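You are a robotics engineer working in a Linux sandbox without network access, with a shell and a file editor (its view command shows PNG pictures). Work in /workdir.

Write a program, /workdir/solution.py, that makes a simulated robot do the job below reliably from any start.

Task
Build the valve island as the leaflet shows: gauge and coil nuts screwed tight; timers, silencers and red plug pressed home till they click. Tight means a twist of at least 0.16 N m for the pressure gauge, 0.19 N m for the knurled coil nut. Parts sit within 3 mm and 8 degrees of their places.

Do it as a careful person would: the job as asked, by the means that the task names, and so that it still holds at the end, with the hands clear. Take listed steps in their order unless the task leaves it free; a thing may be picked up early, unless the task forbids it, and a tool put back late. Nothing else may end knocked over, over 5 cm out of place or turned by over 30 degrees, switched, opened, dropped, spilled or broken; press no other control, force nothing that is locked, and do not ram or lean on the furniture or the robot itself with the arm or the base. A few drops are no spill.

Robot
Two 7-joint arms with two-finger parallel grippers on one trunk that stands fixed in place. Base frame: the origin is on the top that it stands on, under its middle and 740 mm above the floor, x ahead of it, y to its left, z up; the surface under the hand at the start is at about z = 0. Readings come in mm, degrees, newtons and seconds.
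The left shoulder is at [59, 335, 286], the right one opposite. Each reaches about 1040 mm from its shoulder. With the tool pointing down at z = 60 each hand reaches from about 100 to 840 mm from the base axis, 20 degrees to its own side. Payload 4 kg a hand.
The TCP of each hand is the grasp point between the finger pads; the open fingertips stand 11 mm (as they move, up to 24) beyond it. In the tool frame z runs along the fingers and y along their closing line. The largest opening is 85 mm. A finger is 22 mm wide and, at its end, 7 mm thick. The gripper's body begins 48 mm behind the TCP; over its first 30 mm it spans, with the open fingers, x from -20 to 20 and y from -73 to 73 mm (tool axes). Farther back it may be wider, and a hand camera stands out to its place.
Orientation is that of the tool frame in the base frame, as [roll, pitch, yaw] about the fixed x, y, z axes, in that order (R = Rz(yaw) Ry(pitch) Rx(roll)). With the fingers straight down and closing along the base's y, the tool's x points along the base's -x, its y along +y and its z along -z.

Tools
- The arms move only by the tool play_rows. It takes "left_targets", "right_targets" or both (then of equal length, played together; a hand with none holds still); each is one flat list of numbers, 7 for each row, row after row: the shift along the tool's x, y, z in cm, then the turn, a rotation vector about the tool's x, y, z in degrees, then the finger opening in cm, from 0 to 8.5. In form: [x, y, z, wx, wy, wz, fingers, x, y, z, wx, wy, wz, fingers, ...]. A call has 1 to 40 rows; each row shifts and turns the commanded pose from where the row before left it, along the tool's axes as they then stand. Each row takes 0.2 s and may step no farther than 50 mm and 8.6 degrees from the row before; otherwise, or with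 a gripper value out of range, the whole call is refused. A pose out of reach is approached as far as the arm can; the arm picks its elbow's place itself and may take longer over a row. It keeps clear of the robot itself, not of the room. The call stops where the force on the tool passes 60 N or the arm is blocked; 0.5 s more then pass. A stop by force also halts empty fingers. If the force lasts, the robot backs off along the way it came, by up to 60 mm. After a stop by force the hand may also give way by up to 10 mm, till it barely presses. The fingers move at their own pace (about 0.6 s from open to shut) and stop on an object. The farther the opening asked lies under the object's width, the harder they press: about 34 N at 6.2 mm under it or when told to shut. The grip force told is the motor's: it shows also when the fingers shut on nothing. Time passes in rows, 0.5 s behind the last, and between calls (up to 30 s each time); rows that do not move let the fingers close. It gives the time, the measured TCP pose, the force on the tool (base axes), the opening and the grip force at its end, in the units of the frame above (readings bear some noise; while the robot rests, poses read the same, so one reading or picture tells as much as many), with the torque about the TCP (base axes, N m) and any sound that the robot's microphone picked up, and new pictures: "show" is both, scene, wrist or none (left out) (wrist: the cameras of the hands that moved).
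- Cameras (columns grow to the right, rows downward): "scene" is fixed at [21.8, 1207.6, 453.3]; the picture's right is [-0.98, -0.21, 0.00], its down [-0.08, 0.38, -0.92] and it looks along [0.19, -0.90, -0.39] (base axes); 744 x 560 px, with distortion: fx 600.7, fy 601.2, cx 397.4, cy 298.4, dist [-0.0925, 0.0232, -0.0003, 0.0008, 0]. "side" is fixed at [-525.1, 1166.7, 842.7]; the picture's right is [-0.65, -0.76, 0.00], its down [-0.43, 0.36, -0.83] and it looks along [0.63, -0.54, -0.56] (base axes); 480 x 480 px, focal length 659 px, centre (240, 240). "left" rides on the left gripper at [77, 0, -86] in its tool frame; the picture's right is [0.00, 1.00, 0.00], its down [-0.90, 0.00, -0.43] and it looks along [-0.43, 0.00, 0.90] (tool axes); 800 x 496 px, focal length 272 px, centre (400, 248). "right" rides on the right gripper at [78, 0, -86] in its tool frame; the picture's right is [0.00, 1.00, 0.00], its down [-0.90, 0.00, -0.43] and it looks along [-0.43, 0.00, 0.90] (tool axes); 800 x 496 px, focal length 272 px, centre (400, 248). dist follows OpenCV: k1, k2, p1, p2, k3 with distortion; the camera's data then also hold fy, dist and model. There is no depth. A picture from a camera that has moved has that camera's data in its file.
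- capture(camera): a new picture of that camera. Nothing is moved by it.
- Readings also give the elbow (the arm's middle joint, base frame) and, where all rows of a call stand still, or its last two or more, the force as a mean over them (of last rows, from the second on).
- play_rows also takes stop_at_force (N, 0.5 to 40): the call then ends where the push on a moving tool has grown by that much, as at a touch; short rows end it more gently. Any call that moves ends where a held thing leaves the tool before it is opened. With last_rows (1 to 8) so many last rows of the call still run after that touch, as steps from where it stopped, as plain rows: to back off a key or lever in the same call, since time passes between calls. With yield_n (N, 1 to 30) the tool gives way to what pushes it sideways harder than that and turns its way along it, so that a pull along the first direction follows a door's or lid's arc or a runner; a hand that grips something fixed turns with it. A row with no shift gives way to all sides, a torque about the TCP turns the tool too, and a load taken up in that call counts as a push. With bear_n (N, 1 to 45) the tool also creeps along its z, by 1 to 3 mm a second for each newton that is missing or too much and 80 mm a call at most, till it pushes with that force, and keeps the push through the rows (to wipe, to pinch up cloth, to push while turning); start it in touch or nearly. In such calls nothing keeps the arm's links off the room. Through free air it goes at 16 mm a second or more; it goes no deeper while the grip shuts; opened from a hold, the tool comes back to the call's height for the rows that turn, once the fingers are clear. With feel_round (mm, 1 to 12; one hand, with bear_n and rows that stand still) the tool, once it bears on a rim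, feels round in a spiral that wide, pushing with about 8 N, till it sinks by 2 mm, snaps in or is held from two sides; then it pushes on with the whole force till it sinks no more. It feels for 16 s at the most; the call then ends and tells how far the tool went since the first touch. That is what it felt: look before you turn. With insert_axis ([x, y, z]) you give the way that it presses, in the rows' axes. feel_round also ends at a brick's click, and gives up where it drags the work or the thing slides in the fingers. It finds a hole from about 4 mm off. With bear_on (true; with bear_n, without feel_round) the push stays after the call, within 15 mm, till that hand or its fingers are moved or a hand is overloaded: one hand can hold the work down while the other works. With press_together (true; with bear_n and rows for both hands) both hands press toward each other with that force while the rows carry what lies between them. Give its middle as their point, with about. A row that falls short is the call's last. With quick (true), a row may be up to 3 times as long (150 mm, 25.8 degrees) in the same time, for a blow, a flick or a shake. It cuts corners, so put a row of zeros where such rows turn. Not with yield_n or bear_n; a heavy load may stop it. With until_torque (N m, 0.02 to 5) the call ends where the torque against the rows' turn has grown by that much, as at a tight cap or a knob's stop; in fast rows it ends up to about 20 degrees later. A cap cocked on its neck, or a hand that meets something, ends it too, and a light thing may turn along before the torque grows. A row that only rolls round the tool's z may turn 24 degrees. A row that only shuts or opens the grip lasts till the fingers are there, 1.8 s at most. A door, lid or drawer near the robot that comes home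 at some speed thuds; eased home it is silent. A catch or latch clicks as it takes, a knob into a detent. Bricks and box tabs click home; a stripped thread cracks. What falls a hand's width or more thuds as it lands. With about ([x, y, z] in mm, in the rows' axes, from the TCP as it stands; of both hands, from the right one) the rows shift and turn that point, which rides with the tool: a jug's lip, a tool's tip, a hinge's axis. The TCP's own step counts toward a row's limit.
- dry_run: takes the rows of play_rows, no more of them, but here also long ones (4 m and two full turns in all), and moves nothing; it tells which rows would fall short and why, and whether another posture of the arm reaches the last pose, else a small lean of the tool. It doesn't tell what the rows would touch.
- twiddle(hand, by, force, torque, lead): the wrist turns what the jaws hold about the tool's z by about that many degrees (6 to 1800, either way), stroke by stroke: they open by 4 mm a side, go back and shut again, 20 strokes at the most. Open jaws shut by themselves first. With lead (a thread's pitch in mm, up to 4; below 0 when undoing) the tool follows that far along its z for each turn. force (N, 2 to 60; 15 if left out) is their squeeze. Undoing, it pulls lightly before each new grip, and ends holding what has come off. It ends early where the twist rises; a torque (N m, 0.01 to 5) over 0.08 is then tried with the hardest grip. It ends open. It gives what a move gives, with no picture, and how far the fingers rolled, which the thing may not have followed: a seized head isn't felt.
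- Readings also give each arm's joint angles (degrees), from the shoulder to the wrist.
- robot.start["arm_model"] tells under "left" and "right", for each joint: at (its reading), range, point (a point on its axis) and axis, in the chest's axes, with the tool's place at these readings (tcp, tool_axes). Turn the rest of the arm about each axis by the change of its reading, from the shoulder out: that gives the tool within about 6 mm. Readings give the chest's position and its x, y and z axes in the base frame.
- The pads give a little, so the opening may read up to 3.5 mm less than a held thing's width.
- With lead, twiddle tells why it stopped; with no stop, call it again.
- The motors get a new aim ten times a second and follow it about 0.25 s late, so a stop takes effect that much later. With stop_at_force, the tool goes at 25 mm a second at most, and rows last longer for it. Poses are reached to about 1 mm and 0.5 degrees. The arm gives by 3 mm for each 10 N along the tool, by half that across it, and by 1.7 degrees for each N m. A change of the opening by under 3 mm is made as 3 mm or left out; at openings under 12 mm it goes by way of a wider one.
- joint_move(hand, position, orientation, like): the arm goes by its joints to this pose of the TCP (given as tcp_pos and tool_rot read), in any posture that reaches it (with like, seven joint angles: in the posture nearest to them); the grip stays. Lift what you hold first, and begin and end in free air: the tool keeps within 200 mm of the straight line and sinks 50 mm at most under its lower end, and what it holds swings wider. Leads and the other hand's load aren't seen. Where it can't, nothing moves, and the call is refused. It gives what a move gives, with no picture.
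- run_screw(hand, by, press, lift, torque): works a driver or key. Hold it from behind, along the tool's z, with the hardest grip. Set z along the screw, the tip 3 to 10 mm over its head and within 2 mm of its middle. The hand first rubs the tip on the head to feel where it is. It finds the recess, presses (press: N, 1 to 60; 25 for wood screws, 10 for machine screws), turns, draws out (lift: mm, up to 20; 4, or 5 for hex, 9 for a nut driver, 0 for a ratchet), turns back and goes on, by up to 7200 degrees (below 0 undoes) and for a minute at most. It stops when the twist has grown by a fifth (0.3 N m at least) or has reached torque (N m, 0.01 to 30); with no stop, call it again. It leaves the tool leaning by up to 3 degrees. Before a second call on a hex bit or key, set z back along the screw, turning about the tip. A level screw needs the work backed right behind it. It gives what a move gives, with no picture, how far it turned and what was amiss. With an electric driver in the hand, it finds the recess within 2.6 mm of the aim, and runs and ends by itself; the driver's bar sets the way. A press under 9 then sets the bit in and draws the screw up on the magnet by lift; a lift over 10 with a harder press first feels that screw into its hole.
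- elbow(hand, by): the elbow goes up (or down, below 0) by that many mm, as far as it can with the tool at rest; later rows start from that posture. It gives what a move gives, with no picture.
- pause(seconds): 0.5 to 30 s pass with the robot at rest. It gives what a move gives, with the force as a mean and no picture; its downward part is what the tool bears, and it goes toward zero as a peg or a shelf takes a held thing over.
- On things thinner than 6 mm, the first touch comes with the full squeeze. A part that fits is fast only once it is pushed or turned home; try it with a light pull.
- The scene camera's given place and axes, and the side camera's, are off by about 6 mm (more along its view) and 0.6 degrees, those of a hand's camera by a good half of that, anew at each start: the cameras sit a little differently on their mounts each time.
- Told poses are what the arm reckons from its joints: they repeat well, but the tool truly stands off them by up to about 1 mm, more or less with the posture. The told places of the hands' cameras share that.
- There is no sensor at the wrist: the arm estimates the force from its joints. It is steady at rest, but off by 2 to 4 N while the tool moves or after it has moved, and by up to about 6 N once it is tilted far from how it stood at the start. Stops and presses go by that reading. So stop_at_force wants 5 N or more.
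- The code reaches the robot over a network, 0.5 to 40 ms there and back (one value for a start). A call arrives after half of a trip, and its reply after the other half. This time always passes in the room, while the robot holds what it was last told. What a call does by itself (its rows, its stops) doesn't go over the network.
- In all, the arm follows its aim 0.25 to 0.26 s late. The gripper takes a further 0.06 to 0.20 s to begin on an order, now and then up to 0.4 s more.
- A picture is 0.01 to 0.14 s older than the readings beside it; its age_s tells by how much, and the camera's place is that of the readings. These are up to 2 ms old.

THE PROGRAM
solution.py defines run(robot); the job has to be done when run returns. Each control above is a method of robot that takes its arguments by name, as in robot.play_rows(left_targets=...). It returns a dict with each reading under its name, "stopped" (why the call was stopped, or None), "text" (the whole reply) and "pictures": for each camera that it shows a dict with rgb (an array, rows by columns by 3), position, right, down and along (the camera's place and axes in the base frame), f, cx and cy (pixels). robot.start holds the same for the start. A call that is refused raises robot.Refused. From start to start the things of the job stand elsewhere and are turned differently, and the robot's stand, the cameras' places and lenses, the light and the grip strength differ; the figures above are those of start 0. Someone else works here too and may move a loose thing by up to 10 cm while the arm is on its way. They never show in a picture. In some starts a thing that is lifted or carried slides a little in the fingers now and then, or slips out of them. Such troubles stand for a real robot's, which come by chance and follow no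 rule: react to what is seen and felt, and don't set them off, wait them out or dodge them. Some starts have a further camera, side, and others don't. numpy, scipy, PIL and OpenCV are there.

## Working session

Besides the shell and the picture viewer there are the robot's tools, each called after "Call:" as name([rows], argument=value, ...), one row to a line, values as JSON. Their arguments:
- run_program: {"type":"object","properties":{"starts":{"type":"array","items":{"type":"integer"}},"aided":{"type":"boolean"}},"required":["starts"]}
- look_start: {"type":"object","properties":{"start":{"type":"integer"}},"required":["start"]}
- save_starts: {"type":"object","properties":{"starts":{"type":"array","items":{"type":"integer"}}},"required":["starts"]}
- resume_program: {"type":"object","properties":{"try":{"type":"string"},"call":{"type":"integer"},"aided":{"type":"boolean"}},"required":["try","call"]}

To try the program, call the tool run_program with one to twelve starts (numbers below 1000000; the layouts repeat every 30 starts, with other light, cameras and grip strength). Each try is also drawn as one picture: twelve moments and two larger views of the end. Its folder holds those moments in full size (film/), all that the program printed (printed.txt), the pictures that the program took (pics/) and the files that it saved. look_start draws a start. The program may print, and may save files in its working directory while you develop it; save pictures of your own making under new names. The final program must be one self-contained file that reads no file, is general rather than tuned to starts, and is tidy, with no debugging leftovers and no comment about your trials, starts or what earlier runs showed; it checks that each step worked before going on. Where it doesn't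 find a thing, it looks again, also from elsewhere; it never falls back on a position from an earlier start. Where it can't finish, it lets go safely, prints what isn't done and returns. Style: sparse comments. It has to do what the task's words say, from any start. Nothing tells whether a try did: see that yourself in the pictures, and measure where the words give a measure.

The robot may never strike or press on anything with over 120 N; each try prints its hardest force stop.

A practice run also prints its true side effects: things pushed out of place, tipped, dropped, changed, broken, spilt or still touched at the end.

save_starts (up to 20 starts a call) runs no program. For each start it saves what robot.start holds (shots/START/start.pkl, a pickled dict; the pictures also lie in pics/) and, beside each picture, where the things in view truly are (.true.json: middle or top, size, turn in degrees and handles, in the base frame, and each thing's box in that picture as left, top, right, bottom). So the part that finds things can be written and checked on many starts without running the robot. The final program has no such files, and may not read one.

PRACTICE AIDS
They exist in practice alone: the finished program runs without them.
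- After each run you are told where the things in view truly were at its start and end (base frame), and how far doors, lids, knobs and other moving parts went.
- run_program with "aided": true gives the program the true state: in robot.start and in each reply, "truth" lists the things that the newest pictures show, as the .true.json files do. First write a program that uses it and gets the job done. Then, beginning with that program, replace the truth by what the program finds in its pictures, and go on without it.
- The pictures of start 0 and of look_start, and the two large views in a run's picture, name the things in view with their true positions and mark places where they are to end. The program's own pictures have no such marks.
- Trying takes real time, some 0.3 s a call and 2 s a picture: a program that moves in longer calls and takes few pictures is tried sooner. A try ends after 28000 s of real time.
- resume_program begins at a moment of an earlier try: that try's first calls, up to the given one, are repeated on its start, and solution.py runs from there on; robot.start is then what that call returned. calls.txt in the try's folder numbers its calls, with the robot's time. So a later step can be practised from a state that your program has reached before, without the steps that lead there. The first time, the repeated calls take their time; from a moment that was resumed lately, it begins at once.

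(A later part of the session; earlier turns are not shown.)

```bash
cd /workdir && for s in 133 163 193 223; do echo "== $s"; grep "^found sil\|^hemmed sil\|^pick\|^!! T\|^confirm\|^calibrated\| w [0-4]" runs/040_start$s/log.txt | grep -v "\[1[67][0-9]\.[0-9]*,3[34]" | sed 's/ q \[.*//; s/<\[\([-0-9., ]*\)\] z/<\1 z/' | cut -c1-175; done; grep "found sil" runs/040_start133/log.txt | cut -c1-130
```

```text
== 133
calibrated <210.6, 215.1, 0.2 z[-0.0, -0.0, 1.0] x[1.0, 0.0, 0.0]> 0.14 [0.27,0.16,0.27] [0.22,-0.08,-0.19] 0.51 [154.53,145.23,132.77]
== 163
calibrated <210.3, 214.7, 1.0 z[0.0, -0.0, 1.0] x[1.0, 0.01, -0.0]> 0.43 [0.59,-1.38,-4.65] [-0.12,0.22,-0.51] 0.61 [161.65,157.83,143.55]
found silencer [137.36,300.94,7.8] <136.1, 276.6, 7.8 z[0.05, 1.0, 0.0] x[-0.0, -0.0, 1.0]> 0.42
hemmed silencer [137.36,300.94,7.8] 85.73 1004.54
pick right silencer [137.36,300.94,7.8] cost 150.49 <135.2, 301.0, 31.7 z[-0.37, 0.02, -0.93] x[0.93, -0.05, -0.37]> [73.0,64.0,55.0,23.0,68.0,66.0] None 49 5
confirm silencer [-0.51,1.18,0.0] 0.19 0.38
!! Trying again: the silencer can't be reached: the fingers met something.
found silencer [138.26,301.79,7.8] <136.9, 277.5, 7.8 z[0.06, 1.0, 0.0] x[-0.0, -0.0, 1.0]> 0.46
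hemmed silencer [138.26,301.79,7.8] 152.80 1004.54
pick right silencer [138.26,301.79,7.8] cost 217.96 <140.0, 301.7, 31.7 z[-0.37, 0.07, -0.93] x[0.91, -0.17, -0.37]> [72.0,62.0,59.0,24.0,64.0,71.0] None 49 5
confirm silencer [-1.14,0.24,0.03] 0.16 0.38
   . 77 t263 r n1 [139.2,302.0,32.9] e [0.3,0.1,1.2] 0.1 F [-1.2,0.3,1.3] Tz 0.38 w 38.10
!! Trying again: the silencer isn't between the fingers.
found silencer [131.13,295.17,7.82] <121.7, 272.7, 7.8 z[0.39, 0.92, 0.0] x[-0.0, -0.0, 1.0]> 0.52
hemmed silencer [131.13,295.17,7.82] 30.65 1004.63
pick right silencer [131.13,295.17,7.82] cost 95.81 <131.6, 295.1, 26.6 z[-0.33, 0.19, -0.93] x[0.8, -0.46, -0.37]> [73.0,57.0,73.0,29.0,49.0,84.0] None 49 5
confirm silencer [-0.36,0.88,0.05] 0.30 0.54
== 193
calibrated <209.7, 215.6, 0.2 z[0.0, -0.0, 1.0] x[1.0, -0.0, -0.0]> -0.13 [0.05,-0.03,5.3] [0.04,-0.26,-0.16] 0.66 [136.62,136.92,134.22]
found silencer [137.38,301.8,7.8] <136.0, 277.5, 7.8 z[0.06, 1.0, -0.0] x[0.0, 0.0, 1.0]> 0.45
hemmed silencer [137.38,301.8,7.8] 82.70 1004.50
pick right silencer [137.38,301.8,7.8] cost 147.27 <139.1, 301.7, 31.7 z[-0.37, 0.07, -0.93] x[0.91, -0.17, -0.37]> [72.0,62.0,59.0,24.0,64.0,71.0] None 49 5
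confirm silencer [-0.65,0.74,0.04] 0.77 0.37
pick right silencer [136.73,302.54,7.79] cost 144.63 <138.5, 302.4, 31.7 z[-0.37, 0.07, -0.93] x[0.91, -0.18, -0.37]> [73.0,62.0,59.0,25.0,63.0,72.0] None 49 5
confirm silencer [-0.27,0.07,0.01] 0.30 0.34
== 223
calibrated <210.6, 214.9, 0.4 z[-0.0, 0.0, 1.0] x[1.0, -0.0, 0.0]> -0.09 [0.83,-0.37,-0.57] [0.15,0.04,-0.06] 0.63 [156.04,154.46,145.46]
found silencer [138.26,301.28,8.01] <136.7, 277.0, 7.5 z[0.07, 1.0, 0.02] x[-0.0, -0.02, 1.0]> 0.47
hemmed silencer [138.26,301.28,8.01] 1004.90 1004.90
pick right silencer [138.26,301.28,8.01] cost 1013.79 <144.8, 322.0, 27.6 z[-0.23, -0.68, -0.7] x[-0.14, 0.73, -0.67]> [80.0,93.0,0.0,8.0,132.0,-10.0] None 15.40 10
!! Trying again: there is no way to take the silencer where it lies.
hemmed silencer [138.26,301.28,8.01] 1004.90 1004.90
pick right silencer [138.26,301.28,8.01] cost 1013.79 <144.8, 322.0, 27.6 z[-0.23, -0.68, -0.7] x[-0.14, 0.73, -0.67]> [80.0,93.0,0.0,8.0,132.0,-10.0] None 15.40 10
!! Trying again: there is no way to take the silencer where it lies.
hemmed silencer [138.26,301.28,8.01] 1004.90 1004.90
pick right silencer [138.26,301.28,8.01] cost 1013.79 <144.8, 322.0, 27.6 z[-0.23, -0.68, -0.7] x[-0.14, 0.73, -0.67]> [80.0,93.0,0.0,8.0,132.0,-10.0] None 15.40 10
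!! Trying again: there is no way to take the silencer where it lies.
found silencer [137.96,300.6,8.04] <136.3, 276.3, 8.6 z[0.07, 1.0, -0.02] x[0.0, 0.02, 1.0]> 0.45
hemmed silencer [137.96,300.6,8.04] 81.78 1004.22
pick right silencer [137.96,300.6,8.04] cost 146.77 <141.0, 300.3, 31.7 z[-0.37, 0.07, -0.93] x[0.91, -0.18, -0.37]> [72.0,62.0,60.0,25.0,63.0,71.0] None 49 5
confirm silencer [-0.45,1.59,0.02] 0.47 0.36
   . 54 t208 r n1 [140.6,302.4,34.3] e [0.0,0.5,2.6] 0.2 F [-2.1,-2.7,3.4] Tz -0.04 w 36.10
!! Trying again: the silencer isn't between the fingers.
found silencer [131.69,295.81,7.84] <126.5, 272.0, 7.7 z[0.21, 0.98, 0.0] x[-0.0, -0.0, 1.0]> 0.53
hemmed silencer [131.69,295.81,7.84] 93.09 1004.70
pick right silencer [131.69,295.81,7.84] cost 157.74 <134.8, 295.1, 26.7 z[-0.49, 0.11, -0.87] x[0.85, -0.19, -0.5]> [69.0,63.0,62.0,33.0,64.0,64.0] None 49 5
confirm silencer [-0.86,1.42,0.03] 0.22 0.12
!! Trying again: the silencer isn't where it was seen.
     found silencer [169.1,339.48,8.35] <[150.7, 355.4, 8.3] z[0.76, -0.65, 0.0] x[-0.0, 0.0, 1.0]> 0.40 4
     found silencer [139.43,320.54,7.91] <[141.0, 344.8, 7.8] z[-0.07, -1.0, 0.0] x[-0.0, 0.0, 1.0]> 0.11 4
     found silencer [249.82,-37.0,17.22] <[267.2, -23.6, 27.8] z[-0.71, -0.55, -0.43] x[-0.32, -0.3, 0.9]> 0.21 4
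     found silencer [250.14,-27.11,25.54] <[251.3, -28.2, 49.8] z[-0.05, 0.04, -1.0] x[-1.0, 0.0, 0.05]> 0.14 3
     found silencer [359.71,-47.02,7.65] <[384.1, -46.7, 7.7] z[-1.0, -0.02, -0.0] x[-0.0, -0.0, 1.0]> 0.01 4
found silencer [169.1,339.48,7.83] <[150.7, 355.4, 7.8] z[0.76, -0.65, 0.0] x[-0.0, 0.0, 1.0]> 0.40
     found silencer [140.7,301.18,7.62] <[142.1, 276.9, 8.2] z[-0.06, 1.0, -0.03] x[-0.0, 0.03, 1.0]> 0.17 4
     found silencer [112.84,123.34,11.58] <[135.9, 115.8, 14.3] z[-0.95, 0.31, -0.11] x[-0.1, 0.04, 0.99]> 0.17 4
     found silencer [252.08,-31.9,24.27] <[250.9, -29.9, 48.5] z[0.05, -0.08, -1.0] x[-1.0, -0.0, -0.05]> 0.10 4
     found silencer [183.6,326.38,7.95] <[201.7, 310.1, 8.0] z[-0.74, 0.67, -0.0] x[-0.0, 0.0, 1.0]> 0.22 4
     found silencer [53.03,84.34,6.95] <[34.6, 69.3, 1.7] z[0.76, 0.62, 0.22] x[-0.16, -0.15, 0.98]> 0.03 4
     found silencer [166.42,194.93,56.64] <[166.3, 195.0, 81.0] z[0.0, -0.0, -1.0] x[-1.0, -0.0, -0.0]> 0.00 4
     found silencer [280.37,116.8,7.4] <[256.1, 118.8, 7.1] z[1.0, -0.08, 0.01] x[-0.01, 0.0, 1.0]> 0.14 4
     found silencer [284.96,119.6,4.95] <[273.4, 140.5, 0.2] z[0.47, -0.86, 0.19] x[-0.09, 0.17, 0.98]> 0.07 4
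     found silencer [240.51,-32.36,8.04] <[227.2, -14.4, 17.7] z[0.54, -0.74, -0.4] x[0.21, -0.34, 0.92]> 0.16 4
     found silencer [146.17,-47.02,7.87] <[121.9, -48.4, 9.1] z[1.0, 0.06, -0.05] x[0.05, 0.0, 1.0]> 0.01 4
     found silencer [137.87,296.08,9.03] <[137.2, 273.9, 19.1] z[0.03, 0.91, -0.41] x[-0.02, 0.41, 0.91]> 0.23 4
     found silencer [119.93,120.53,7.92] <[132.2, 99.5, 7.9] z[-0.5, 0.86, 0.0] x[0.0, -0.0, 1.0]> 0.06 4
     found silencer [252.55,-38.38,7.75] <[273.6, -26.2, 7.7] z[-0.87, -0.5, 0.0] x[0.0, 0.0, 1.0]> 0.08 4
     found silencer [183.64,326.83,7.89] <[202.0, 310.8, 8.0] z[-0.75, 0.66, -0.0] x[-0.0, 0.0, 1.0]> 0.23 4
     found silencer [162.2,-49.51,7.72] <[138.1, -53.2, 7.7] z[0.99, 0.15, -0.0] x[0.0, 0.0, 1.0]> 0.01 4
     found silencer [169.77,338.62,7.55] <[151.3, 354.5, 7.4] z[0.76, -0.65, 0.01] x[-0.0, 0.0, 1.0]> 0.35 4
     found silencer [65.18,88.85,7.79] <[85.6, 102.2, 7.8] z[-0.84, -0.55, -0.0] x[-0.0, -0.0, 1.0]> 0.00 4
     found silencer [280.24,118.12,7.89] <[255.9, 119.0, 7.9] z[1.0, -0.04, 0.0] x[-0.0, 0.0, 1.0]> 0.09 4
     found silencer [63.79,87.07,10.87] <[76.6, 69.8, -0.5] z[-0.52, 0.71, 0.47] x[0.32, -0.35, 0.88]> 0.08 4
     found silencer [358.94,-46.45,7.75] <[380.2, -51.5, -3.1] z[-0.87, 0.21, 0.45] x[0.42, -0.14, 0.89]> 0.01 4
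     found silencer [348.42,-51.9,3.79] <[370.2, -56.6, -5.9] z[-0.9, 0.19, 0.4] x[0.38, -0.13, 0.92]> 0.01 4
     found silencer [286.15,122.26,8.02] <[278.9, 145.1, 3.6] z[0.3, -0.94, 0.18] x[-0.05, 0.17, 0.98]> 0.05 4
     found silencer [221.64,-47.86,5.45] <[245.5, -50.0, 1.2] z[-0.98, 0.09, 0.17] x[0.17, -0.01, 0.98]> 0.03 4
     found silencer [166.59,194.74,56.4] <[166.6, 194.8, 80.7] z[0.0, -0.0, -1.0] x[-1.0, -0.0, -0.0]> 0.00 4
     found silencer [396.28,11.48,7.13] <[411.2, 27.6, -3.3] z[-0.61, -0.66, 0.43] x[0.29, 0.32, 0.9]> 0.04 4
     found silencer [138.53,302.17,5.75] <[137.0, 277.9, 5.7] z[0.06, 1.0, 0.0] x[-0.0, -0.0, 1.0]> 0.36 4
     found silencer [124.4,124.12,7.85] <[136.5, 103.0, 7.8] z[-0.5, 0.87, 0.0] x[0.0, -0.0, 1.0]> 0.11 4
     found silencer [253.88,-32.37,23.24] <[251.6, -32.7, 47.5] z[0.09, 0.01, -1.0] x[-1.0, -0.0, -0.09]> 0.15 4
     found silencer [157.51,-47.52,7.65] <[135.9, -47.4, -3.6] z[0.89, -0.01, 0.46] x[-0.46, 0.02, 0.89]> 0.02 4
     found silencer [324.11,-50.28,7.7] <[299.8, -49.0, 7.7] z[1.0, -0.05, 0.0] x[-0.0, 0.0, 1.0]> 0.01 4
     found silencer [262.17,-47.34,2.8] <[240.9, -47.2, -9.1] z[0.87, -0.01, 0.49] x[-0.49, 0.0, 0.87]> 0.05 4
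     found silencer [184.93,327.25,7.98] <[203.5, 311.5, 8.0] z[-0.76, 0.65, 0.0] x[0.0, -0.0, 1.0]> 0.21 4
     found silencer [226.39,-44.08,8.96] <[246.6, -34.6, 18.6] z[-0.83, -0.39, -0.39] x[-0.35, -0.19, 0.92]> 0.02 4
     found silencer [169.69,339.0,7.39] <[151.2, 354.8, 7.3] z[0.76, -0.65, 0.0] x[-0.0, 0.0, 1.0]> 0.39 4
     found silencer [169.11,-47.63,3.49] <[144.8, -48.7, 4.9] z[1.0, 0.04, -0.06] x[0.06, 0.0, 1.0]> 0.02 4
```

```bash
cd /workdir && cp w/final_039.py solution.py && wc -l src/* solution.py && cat build.py
```

```text
    94 src/10_geom.py
   196 src/20_body.py
   116 src/30_parts.py
   288 src/40_vision.py
   230 src/50_arm.py
   193 src/60_plan.py
   560 src/70_job.py
  1652 solution.py
  3329 total
import sys,glob,re
src=''.join(open(f).read() for f in sorted(glob.glob('/workdir/src/*.py')))
if sys.argv[1]=='final':
    src=''.join(l for l in src.splitlines(True) if not l.lstrip().startswith('note('))
else:
    src+=open('/workdir/w/devtail.py').read()
    for extra in sys.argv[2:]: src+='\n'+(open(extra).read() if extra.endswith('.py') else extra)+'\n'
compile(src,'solution.py','exec');open('/workdir/solution.py','w').write(src);print(len(src.splitlines()),'lines')
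```

```bash
cd /workdir && cat src/70_job.py
```

```text
# ---------------------------------------------------------------- what is known of the bench

class Station:
    """The manifold, what stands round it, the parts that have been found, and the pictures that are still true."""

    def __init__(self):
        self.base, self.fitted, self.loose, self.views = None, [], [], []
        self.pending = None  # A part that stands on its seat but isn't fast yet.

    @property
    def things(self):
        placed = (MANIFOLD, RACK, LEAFLETS, SURROUNDINGS) if self.base is not None else ()
        return [Thing(TRUNK, frame())] + [Thing(body, self.base) for body in placed] + self.fitted + self.loose

    @property
    def relief(self):
        """What a travelling hand has to clear."""
        part = self.pending
        return Relief(self.things + ([Thing(part.body, shifted(part.pose, part.kind.entry * Z))] if part else []))

    def hiders(self, but=None):
        return [thing for thing in self.things if thing.body not in (LEAFLETS, SURROUNDINGS) and thing is not but]

    def free_seats(self, kind):
        seats = self.base @ kind.seats
        return np.array([seat for seat in seats if all(part.kind is not kind or apart(part.pose, seat)[0] > 10 for part in self.fitted)])

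    def coming(self, kind, own=False):
        """What will be fitted before the parts of a kind, and perhaps those too."""
        return [Thing(other.body, seat) for other in ORDER[:ORDER.index(kind) + own] for seat in self.free_seats(other)]

    def at_hand(self, kind):
        return [part for part in self.loose if part.kind is kind]

    def missing(self, kind):
        return len(kind.seats) - sum(part.kind is kind for part in self.fitted + self.loose)

    def cells(self, step):
        """A grid of points on the bench, the manifold and the rack, and which of them a part can be taken from."""
        xs, ys = (np.arange(*limits, step) for limits in BENCH)
        points = lifted(grid(xs, ys), 0)
        ours = np.all([body.distance(points + 8 * Z) > 0 for body in (LEAFLETS, SURROUNDINGS)], 0)
        for body in (MANIFOLD, RACK):
            points[body.distance(points + 10 * Z) < 0, 2] = body.bulk[0, 6]
        return apply(self.base, points).reshape(len(xs), len(ys), 3), ours.reshape(len(xs), len(ys))

    def bench_colour(self, views):
        cells, ours = self.cells(20)
        points = cells[ours]
        return np.median(np.vstack([view.image[view.pixels(points[view.sees(points + Z, self.hiders())])] for view in views]), 0)

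    def detect(self, least, spare):
        """Adds those missing parts that the pictures show with some least score."""
        cells, ours = self.cells(3)
        points = cells.reshape(-1, 3) + 10 * Z
        visible = np.array([view.sees(points, self.hiders()) & ours.ravel() for view in self.views])
        for kind in filter(self.missing, ORDER):
            masks = visible.reshape(-1, *cells.shape[:2])
            for part, _ in find_parts(kind, self.missing(kind), self.views, self.hiders(), cells, masks, least, spare):
                if all(thing.body.distance(apply(inv(thing.pose), part.middle[None]))[0] > 2 for thing in self.hiders()):
                    note("found", kind.name, part.middle, part.pose, _)
                    self.loose.append(part)
                    near = length(points - part.middle) < 150
                    visible[:, near] &= ~np.array([part.hides(points[near], view.eye, 2) for view in self.views])

    def base_in(self, view, held=()):
        """The manifold's pose as one picture has it, which takes up the arm's own small errors."""
        things = [thing for thing in self.hiders() if thing.body is not MANIFOLD] + list(held)
        base, share = fit(MANIFOLD, self.base, [view], things, (0.6, 0.6, 0.3, 0.02, 0.02, 0.1))
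        note("local base", base[:3, 3] - self.base[:3, 3], share)
        return base if share > 0.15 else self.base


# ---------------------------------------------------------------- the job

class Job:
    def __init__(self, robot):
        self.robot, self.station = robot, Station()
        self.arms = [Arm(robot, side) for side in ("left", "right")]
        self.arm, self.last_place, self.baulked = None, None, False
        self.chance, self.troubles = np.random.default_rng(0), (Setback, robot.Refused, ValueError, IndexError)

    def travel(self, goal):
        self.arm.travel(goal, self.station.relief)

    def park(self, arm):
        goal = arm.above(80 if arm.side == "left" else -30, 340, 400)
        if apart(arm.aim, goal)[0] > 20:
            arm.travel(goal, self.station.relief)

    def use(self, arm):
        if arm is not self.arm:
            self.park(next(other for other in self.arms if other is not arm))
            self.arm = arm
        if self.station.base is not None and not arm.camera.calibrated:
            self.calibrate()

    # ------------------------------------------------------------ looking

    def find_station(self):
        station = self.station
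        bases = [find_manifold(View(arm.camera, arm.pose, 85, self.robot.start["pictures"][arm.side]["rgb"])) for arm in self.arms]
        station.base = next((base for base in bases if base is not None), None)
        for number, bearing, reach in ((0, 15, 280), (0, 50, 360), (0, -15, 360), (1, 62, 620), (0, 75, 440), (1, 30, 420)):
            if station.base is None:
                self.use(self.arms[number])
                self.travel(self.arm.above(bearing, reach, 380))
                station.base = find_manifold(self.arm.look())
        if station.base is None:
            raise Setback("the manifold is nowhere to be seen")
        main, other = sorted(self.arms, key=lambda arm: abs(length((arm.shoulder - station.base[:3, 3])[:2]) - 450))
        main.toll, other.toll = 0, 8
        self.use(main)
        return True

    def viewpoints(self, targets, distances):
        """Poses from which the hand's camera looks at some points: steeply, or else from the side."""
        arm, relief = self.arm, self.station.relief
        for tilts, farther in (((-15, 0, 20), 0), ((-30, 0, 35, 50), 40), ((-45, -30, 45, 60), 120)):
            poses = []
            for target, distance, turn, tilt in product(targets, distances, range(0, 360, 30), tilts):
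                R = rot(Z, turn) @ rot(Y, tilt) @ DOWN
                poses.append(frame(R, target - R @ ((distance + farther) * unit(Z - 0.2 * X) + arm.camera.mount[:3, 3])))
            poses = np.array(poses)
            poses = poses[(arm.strain(poses) < 3) & (off_columns(poses) > 25) & relief.clear(shifted(poses, -10 * Z), arm.cloud)]
            if len(poses) >= 4:
                return poses
        raise Setback(f"the {arm.side} hand finds no place to look from")

    def look_from(self, poses):
        views, poses = [], list(poses)
        while poses:
            with suppress(Setback):
                self.travel(poses.pop(self.arm.way_to(np.array(poses)).argmin()))
                views.append(self.arm.look())
        return views

    def calibrate(self):
        """Looks at the manifold from all round, to learn where it is and how the camera sits."""
        station, camera = self.station, self.arm.camera
        first = not any(arm.camera.calibrated for arm in self.arms)
        views = []
        for distances, count in (((280,), 4), ((170, 190), 3)):
            poses = self.viewpoints([apply(station.base, TOP * Z)], distances)
            views += self.look_from(poses[spread_out(np.hstack([(poses @ camera.mount)[:, :3, 3], 100 * poses[:, :3, 0]]), count)])
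        if len(views) < 4:
            raise Setback(f"the {self.arm.side} hand can't get to look at the manifold")
        camera.white = station.bench_colour(views)
        things = [thing for thing in station.hiders() if thing.body is not MANIFOLD]
        slack = (10, 10, 0.3, 0.05, 0.05, 2) if first else (1, 1, 0.3, 0.02, 0.02, 0.1)
        fits = [calibrate(camera, views, station.base, things, slack, guess) for guess in grid((-3, 3), (-3, 3), (-10, 0, 10))]
        note("  guesses", np.array([f[2] for f in fits]))
        camera.mount, base, share = max(fits, key=lambda f: f[2])
        note("calibrated", base, np.degrees(base[1, 0]), (inv(camera.told) @ camera.mount)[:3, 3], rotvec((inv(camera.told) @ camera.mount)[:3, :3]), share, camera.white)
        if share < 0.35:
            camera.mount = camera.told
            raise Setback("the pictures of the manifold don't agree")
        camera.calibrated = True
        station.base = base if first else station.base
        station.views += views

    def survey(self, count, near):
        """Looks where the bench has been seen least, and most of all near a point if one is given."""
        station, arm = self.station, self.arm
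        cells, ours = station.cells(25)
        points, things = cells[ours] + 8 * Z, station.hiders()

        def sharpness(view):
            return view.sees(points, things) * ramp(length(points - view.eye), 550, 180)

        need = np.exp(-2.0 * sum(map(sharpness, station.views), np.zeros(len(points))))
        targets = apply(station.base, grid((-200, -20, 160), (-200, 0, 190), [0]))
        if near is not None:
            need *= 1 + 30 * ramp(length((points - near)[:, :2]), 190, 90)
            targets = np.vstack([targets, near * [1, 1, 0]])
        poses = self.viewpoints(targets + self.chance.uniform(-45, 45, targets.shape) * [1, 1, 0], (230, 310))
        gains = np.array([sharpness(View(arm.camera, pose, arm.opening)) for pose in poses])
        chosen = []
        for _ in range(count):
            chosen.append((gains @ need / (1 + 0.02 * arm.way_to(poses))).argmax())
            need *= np.exp(-2.0 * gains[chosen[-1]])
        station.views = station.views[-8:] + self.look_from(poses[chosen])

    def search(self, kinds):
        """Looks for the missing parts, first where the hand last worked, until all are found or enough has been tried."""
        station = self.station
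        for near, least, spare in ((self.last_place, FAIR, 3), (self.last_place, FAIR, 9), (None, FAIR, 14), (None, FAINT, 9)):
            if any(map(station.missing, kinds)):
                self.survey(3, near)
                station.detect(least, spare)

    def forget(self, part, why):
        self.station.loose.remove(part)
        raise Setback(f"the {part.kind.name} {why}")

    def confirm(self, part):
        """Measures a loose part again from close by, and which side it rests on."""
        view, kind = self.arm.look(), part.kind
        pose, score = refit(part, view, self.station.hiders(but=part))
        note("confirm", kind.name, apply(pose, kind.body.middle) - part.middle, apart(pose, part.pose)[1], score)
        if score < FAINT:
            self.station.views = [view]
            self.forget(part, "isn't where it was seen")
        part.pose = min(settled(kind.body, pose) @ kind.twins, key=lambda twin: apart(twin, part.pose)[1])

    def measure_grasp(self, view, things=()):
        """Corrects where the held part sits: about as gripped, slid along the fingers, or swung. Tells whether by much."""
        arm = self.arm
        kind, tool, expected = arm.part.kind, view.tool[:3, :3], view.tool @ inv(arm.grasp)
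        was_up = expected[:3, :3] @ arm.part.pose[2, :3]
        level = unit(np.cross(tool[:, 1], was_up))
        axes = np.column_stack([level, tool[:, 1], np.cross(level, tool[:, 1])])
        middle, fits, options = apply(expected, kind.body.middle), [], {"loose": False, "doubt": 200}
        for x in (0, -2.5, 2.5):
            pose, score = judged(kind, shifted(expected, x * level), [view], things, (1, 0.2, 0.4, 0.3, 1, 0.3), axes=axes, **options)
            fits.append((pose, score / (1 + 0.2 * length(apply(pose, kind.body.middle) - middle))))
        for z in (-3.5, 3.5):
            pose, score = judged(kind, shifted(expected, z * tool[:, 2]), [view], things, (0.6, 0.2, 1, 0.3, 1, 0.3), axes=tool, **options)
            fits.append((pose, score / 1.45))
        poses = turned(expected, tool[:, 1], np.arange(-40, 41, 10), apply(view.tool, 15 * Z))
        shifts = grid(np.arange(-10, 11, 2), [0], np.arange(-10, 11, 2)) @ tool.T
        pose, score = best_pose(kind, poses, shifts, [view], things, (3, 0.2, 3, 0.3, 6, 0.3), axes=tool, **options)
        fits.append((pose, score / 1.75))
        pose, _ = max(fits, key=lambda f: f[1])
        note("in hand", (apply(pose, kind.body.middle) - middle) @ tool, rotvec(pose[:3, :3] @ expected[:3, :3].T) @ tool, 100 * np.array([f[1] for f in fits]), "SLID" * int(np.argmax([f[1] for f in fits]) > 2))
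        arm.grasp = inv(pose) @ view.tool
        return max(np.divide(apart(pose, expected), (6, 6))) > 1

    def height_over(self, kind, seat):
        """How far a part stands above its seat, or None if it isn't there from here or from elsewhere."""
        station, views = self.station, [self.arm.look()]
        for again in (True, False):
            local = station.base_in(views[-1], [Thing(kind.body, seat)]) @ inv(station.base) @ seat
            fits = [judged(kind, shifted(local, z * Z), views[-1:], station.hiders(), (0.3, 0.3, 3, 0.5, 0.5, 1), loose=False)
                    for z in np.arange(0, min(kind.entry, 14) + 1, 2.5)]
            pose, score = max(fits, key=lambda f: f[1])
            note("height", kind.name, (pose - local)[:3, 3], apart(pose, local)[1], score)
            if score > FAIR:
                return pose[2, 3] - local[2, 3]
            if again:
                points = apply(seat, kind.body.cloud)
                poses = self.viewpoints([points.mean(0)], (170, 230))
                seen = [View(self.arm.camera, pose, self.arm.opening).sees(points, station.hiders()).mean() for pose in poses]
                views += self.look_from(poses[np.argsort(0.01 * self.arm.way_to(poses) - seen)[:1]])

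    # ------------------------------------------------------------ handling

    def planner(self, parts, more=()):
        station = self.station
        return Planner(parts, station.free_seats(parts[0].kind), station.base, self.arms, [*station.things, *more])

    def fetch(self, parts):
        """Picks up one of some parts; tells whether it is held in a way that suits its seat."""
        station = self.station
        for _ in range(3):
            grip = self.planner(parts).pick(self.arm)
            self.use(grip.arm)
            arm, part, grasp = grip.arm, grip.part, inv(grip.part.pose) @ grip.tool
            arm.opening = min(grip.width + grip.play, 85) or 35
            self.travel(shifted(grip.tool, HOVER * Z))
            self.confirm(part)
            tool = part.pose @ grasp
            relief = Relief([thing for thing in station.things if thing is not part])
            if max(np.divide(apart(tool, grip.tool), (12, 12))) < 1 and effort(arm, tool[None], grip.width, relief, grip.play)[0] < NEVER:
                break
        else:
            self.forget(part, "doesn't look the same twice")
        if grip.push is not None:
            arm.set_fingers(0)
        arm.go(shifted(tool, 42 * Z))
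        for height in (14, 5, 0):
            if arm.steer(tool[:3, 3] + height * Z, 5, stop_at_force=9):
                break
        station.views = []
        if arm.pose[2, 3] > tool[2, 3] + 2.5:
            arm.failed_poses.append(tool)
            self.forget(part, "can't be reached: the fingers met something")
        if grip.push is not None:
            arm.shift(grip.push, 3, stop_at_force=12)
            self.forget(part, "was hemmed in, and has been pushed aside")
        arm.set_fingers(0)
        if not -4.5 < arm.reading("grip_width") - grip.width < 3:
            arm.set_fingers(grip.width + grip.play)
            self.forget(part, "isn't between the fingers")
        station.loose.remove(part)
        arm.part, arm.width = part, grip.width
        arm.grasp = grasp @ frame(p=(inv(tool) @ arm.pose)[:3, 3] * [1, 0, 1])
        return grip.fitting

    def carry(self, to_seat):
        """Brings the held part over a seat or a free spot; gives the pose it is to get there, and whether that is a seat."""
        arm, station = self.arm, self.station
        for _ in range(3):
            goal, seated = self.planner([arm.part], station.coming(arm.part.kind)).put(arm, to_seat)
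            self.travel(shifted(goal @ arm.grasp, (arm.part.kind.entry + 12 if seated else 45) * Z))
            view = arm.look()
            if not self.measure_grasp(view):
                break
            to_seat = False
        if seated:
            goal = station.base_in(view, [Thing(arm.part.body, arm.carried)]) @ inv(station.base) @ goal
        arm.go(frame((goal @ arm.grasp)[:3, :3], arm.aim[:3, 3]))
        return goal, seated

    def put_down(self, goal):
        arm, part = self.arm, self.arm.part
        for height, step in ((25, 45), (6, 5), (-1.5, 1.5)):
            if arm.steer(goal[:3, 3] + height * Z, step, stop_at_force=6 if height < 0 else 9):
                break
        part.pose = settled(part.body, shifted(arm.carried, (goal - arm.carried)[2, 3] * Z))
        self.baulked = not self.baulked and arm.carried[2, 3] > goal[2, 3] + 8  # A second time, it is the part itself.
        if self.baulked:
            arm.failed_poses.append(arm.pose)
            raise Setback(f"something is in the way of the {part.kind.name}")
        arm.release()
        self.station.loose.append(part)
        arm.shift(HOVER * Z)

    def enter(self, seat):
        """Sets the held part's tip into what takes it, feeling round if it lands on the rim."""
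        arm, kind = self.arm, self.arm.part.kind
        mouth = seat[:3, 3] + kind.entry * Z
        for height in (6, 2.5):
            arm.steer(mouth + height * Z, 3, stop_at_force=8)
        for radius in (0, 0, 0, 2, 3, 4):
            if radius:
                arm.feel(radius, 9)
            else:
                arm.steer(mouth - (kind.lead + 3) * Z, 1.2 if kind.lead < 10 else 2.5, stop_at_force=6)
            note("enter", (arm.carried[:3, 3] - mouth), "felt" * bool(radius))
            if radius and kind.clicks and self.measure_grasp(arm.look(), self.station.hiders()):
                break
            if mouth[2] - arm.carried[2, 3] > kind.lead:
                return
        arm.steer(mouth + 12 * Z)
        raise Setback(f"the {kind.name} doesn't find its way in")

    def push(self, depth, force):
        """Pushes straight down by a depth, and on up to a force; then eases off."""
        arm = self.arm
        if not arm.go(shifted(arm.pose, -(depth + GIVE * force) * Z), 1.3, stop_at_force=force):
            arm.go(arm.pose)

    def press_home(self, kind, seat, height):
        """Presses on a part's top with the shut fingers of the hand that gets there best."""
        tools, relief = touches(seat[:3, 3] + kind.body.extent(Z) * Z), Relief(self.station.things)
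        costs = {arm: effort(arm, shifted(tools, 2 * Z), 0, relief, 0) + 0.4 * arm.way_to(tools) for arm in self.arms}
        arm = min(self.arms, key=lambda arm: costs[arm].min() + 25 * (arm is not self.arm))
        if costs[arm].min() >= NEVER:
            raise Setback(f"there is no room to press the {kind.name}")
        self.use(arm)
        tool, arm.opening, arm.clicked = tools[costs[arm].argmin()], 0, False
        self.travel(shifted(tool, (height + 25) * Z))
        for above in (10, 4):
            arm.steer(tool[:3, 3] + (height + above) * Z, 4, stop_at_force=9)
        self.push(height + 5, 36)
        arm.shift(HOVER * Z)

    def strokes(self, arm, tools, width, centre):
        """The best of some poses to begin a clockwise stroke from, and how far it may go."""
        turns = np.arange(0, 301, 15)
        poses = turned(tools[:, None], Z, -turns, centre)
        cost, rolls = effort(arm, poses, width, Relief(self.station.things)), arm.joints(poses)[..., 5]
        room = np.cumprod((cost < min(cost.min() + 14, NEVER)) & (abs(np.diff(rolls, prepend=rolls[:, :1])) < 45), 1)
        merit = room.sum(1) / (1 + lean(tools) / 15) - (cost * room).sum(1) / np.maximum(room.sum(1), 1) / 4
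        return tools[merit.argmax()], turns[max(room[merit.argmax()].sum() - 1, 0)]

    def twist(self, degrees, step, pitch, centre, **options):
        """Shuts the fingers and turns them clockwise; gives how far, and whether that was stopped."""
        arm, self.arm.opening = self.arm, 0
        angles = np.linspace(0, degrees, int(np.ceil(degrees / step)) + 1)
        poses = shifted(turned(arm.aim, Z, -angles, centre), np.outer(-angles / 360 * pitch, Z))
        stopped = arm.play(poses, quick=bool(step > 8.5), **options)
        return angles[apart(poses, arm.pose)[1].argmin()], bool(stopped)

    def screw_home(self, kind, seat, left):
        """Screws a part down till it stops the hand again and again, or the fingers slip round it.

        Tells whether it stopped where its thread should end.
        """
        pitch, centre, width = kind.thread[0], seat[:3, 3], kind.widths[0]
        tools = (shifted(seat, Z) @ kind.twins[:, None] @ kind.grasps[kind.fitting & (kind.grasps[:, 2, 2] < -0.85)]).reshape(-1, 4, 4)
        plans = {arm: self.strokes(arm, tools, width, centre) for arm in self.arms}
        arm = max(self.arms, key=lambda arm: min(plans[arm][1], 90) + (arm is self.arm))
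        start, room = plans[arm]
        if room < 45:
            raise Setback(f"there is no room to turn the {kind.name}")
        self.use(arm)
        arc, stops, misses, arm.opening = turned(start, Z, -np.arange(0, room + 1, 5), centre), 0, 0, width + 10
        if arm.aim[2, 3] > start[2, 3] + 15 or apart(arm.aim, arc)[1].min() > 6:
            self.travel(shifted(start, 35 * Z))
            arm.go(start, 5, stop_at_force=12)

        def stroke(degrees, step, **options):
            arm.play([arm.aim, *arc[:apart(arc, arm.aim)[1].argmin() + 1][::4][::-1]], quick=True)
            if apart(arm.pose, start)[0] > 1.5:
                arm.aim = arm.pose
                arm.go(start)
            turned_by, stopped = self.twist(min(degrees, room), step, pitch, centre, **options)
            held, arm.opening = abs(arm.reading("grip_width") - width) < 4, width + 10
            note("stroke", turned_by, stopped, left - turned_by, arm.reading("wrist_torque"), arm.reading("finger_force"), "MISS" * (not held), "LAST" * (not options))
            if not held:
                arm.set_fingers(width + 10)
            return turned_by * held, stopped and held, held

        while stops < (3 if left < 300 else 6) and left > -600 and misses < 2:
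            fast = not stops and (kind is NUT or left > room + 250)
            turned_by, stopped, held = stroke(120 if stops else room, 24 if fast else 7.5, until_torque=TIGHT)
            left, stops, misses = left - turned_by, (stops * (turned_by < 45) + 1) * stopped, (misses + 1) * (not held)
        # The hand turns back a little after a stop by torque, so the last turn has none: the fingers slip instead.
        slipped = 0
        while slipped < 100 and misses < 2:
            turned_by, _, held = stroke(150, 7.5)
            slipped, misses = slipped + max(turned_by, 15) * held, (misses + 1) * (not held)
        arm.set_fingers(width + 10)
        if misses:
            self.station.pending = None
            raise Setback(f"the {kind.name} didn't stay on its seat")
        return stops == 3

    def mount(self, seat):
        """Sets the held part on its seat and lets go; gives the degrees that it still has to be turned."""
        arm, kind = self.arm, self.arm.part.kind
        self.enter(seat)
        arm.clicked, left = False, kind.thread and kind.thread[1]
        if kind.thread:
            room = min(self.strokes(arm, arm.aim[None], arm.width, seat[:3, 3])[1], 300 / (1 + lean(arm.aim) / 20))
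            left -= self.twist(room, 8, kind.thread[0], seat[:3, 3], until_torque=TIGHT)[0]
        elif kind.short:
            arm.steer(seat[:3, 3] + kind.short * Z, 1.3, stop_at_force=8)
        elif kind.clicks:
            self.push(arm.carried[2, 3] - seat[2, 3], 28)
            if not arm.clicked and arm.carried[2, 3] > seat[2, 3] + 4:
                arm.feel(3, 25)
            if not arm.clicked and arm.carried[2, 3] > seat[2, 3] + kind.entry - 2.5:
                arm.shift(15 * Z)
                raise Setback(f"the {kind.name} doesn't go in")
        note("let go at", arm.carried[2, 3] - seat[2, 3], arm.clicked)
        arm.release()
        return left

    def fasten(self, kind, seat, left):
        """Screws or presses home a part that stands on its seat; where no stop or click tells of that, it looks."""
        station = self.station
        station.pending = part = Thing(kind.body, seat, kind)
        for attempt in range(4):
            home = self.screw_home(kind, seat, left) if kind.thread else self.arm.clicked or not kind.clicks
            if self.arm.aim[2, 3] < seat[2, 3] + kind.body.extent(Z) + 35:
                self.arm.shift(HOVER * Z)
            height = 0 if home else self.height_over(kind, seat)
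            if height is None:
                station.pending = None
                raise Setback(f"the {kind.name} didn't stay on its seat")
            if home or height < 2 and (kind.thread or attempt > 1):
                station.fitted.append(part)
                station.pending, self.arm.failed_poses = None, []
                return
            if kind.thread:
                left = height / kind.thread[0] * 360
            else:
                self.press_home(kind, seat, height)
        raise Setback(f"the {kind.name} doesn't go home")

    def handle(self, parts, to_seat):
        """Takes one of some parts, and fits it or puts it down again."""
        try:
            goal, seated = self.carry(self.fetch(parts) and to_seat)
            if seated:
                self.fasten(parts[0].kind, goal, self.mount(goal))
            else:
                self.put_down(goal)
        finally:
            self.last_place = self.arm.pose[:3, 3]

    def advance(self, kind):
        """Brings a part of a kind to its seat, or a step nearer; tells whether all of the kind are fitted."""
        station = self.station
        if station.pending is None:
            self.search([kind])
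        if station.pending is None and station.at_hand(kind):
            strays = [part for part in station.at_hand(kind) if part.middle[2] > TOP]
            self.handle(strays[:1] or station.at_hand(kind), to_seat=True)
        else:
            taken = (seat for seat in station.free_seats(kind) if self.height_over(kind, seat) is not None)
            seat = station.pending.pose if station.pending else next(taken, None)
            if seat is None:
                raise Setback(f"no {kind.name} is to be seen")
            self.arm.clicked = False
            self.fasten(kind, seat, kind.thread and kind.thread[1])
        return not len(station.free_seats(kind))

    def make_way(self):
        """Moves off a part that the growing island would hem in; tells whether there is none left."""
        station = self.station
        self.search(ORDER)
        for part in station.loose:
            near = MANIFOLD.distance(apply(inv(station.base), part.middle[None]))[0] < 40
            if near and hemmed_in(part, self.arms, station.things, station.coming(part.kind, own=True)):
                self.handle([part], to_seat=False)
                return False
        return True

    def get_clear(self):
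        """Puts down what the hand holds, and lifts it out of the work."""
        arm = self.arm
        if arm and arm.part:
            self.put_down(self.carry(False)[0])
        elif arm and arm.aim[2, 3] < 125:
            arm.shift(HOVER * Z)

    def persist(self, step, tries):
        """Repeats a step until it tells that it is done; tells whether that came about."""
        troubles = []
        for _ in range(tries):
            note("checkpoint", self)
            try:
                if self.arm and self.arm.part:
                    self.get_clear()
                if step():
                    return True
            except self.troubles as trouble:
                note("trouble", __import__("traceback").format_exc() if not isinstance(trouble, Setback) else "")
                print(f"Trying again: {trouble}.")
                with suppress(*self.troubles):
                    self.get_clear()
                troubles.append(str(trouble))
                if troubles.count(troubles[-1]) % 3 == 0:  # Something that is believed must be wrong.
                    self.station.loose, self.station.views = [], []
        return False

    def build(self):
        if self.persist(self.find_station, 3):
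            self.persist(self.make_way, 9)
            for kind in ORDER:
                if not self.persist(partial(self.advance, kind), 12 + 4 * len(kind.seats)):
                    break

    def finish(self):
        """Takes both hands clear, and says what isn't done."""
        for arm in self.arms:
            with suppress(*self.troubles):
                if arm.part:
                    arm.shift(-arm.aim[2, 3] * Z, 5, stop_at_force=6)
                    arm.release()
                self.park(arm)
        for kind in ORDER:
            count = len(kind.seats) - sum(part.kind is kind for part in self.station.fitted)
            if count:
                print(f"Not done: {count} of {len(kind.seats)}, {kind.name}.")


def run(robot):
    job = Job(robot)
    note("begin", job)
    try:
        job.build()
    finally:
        job.finish()
```

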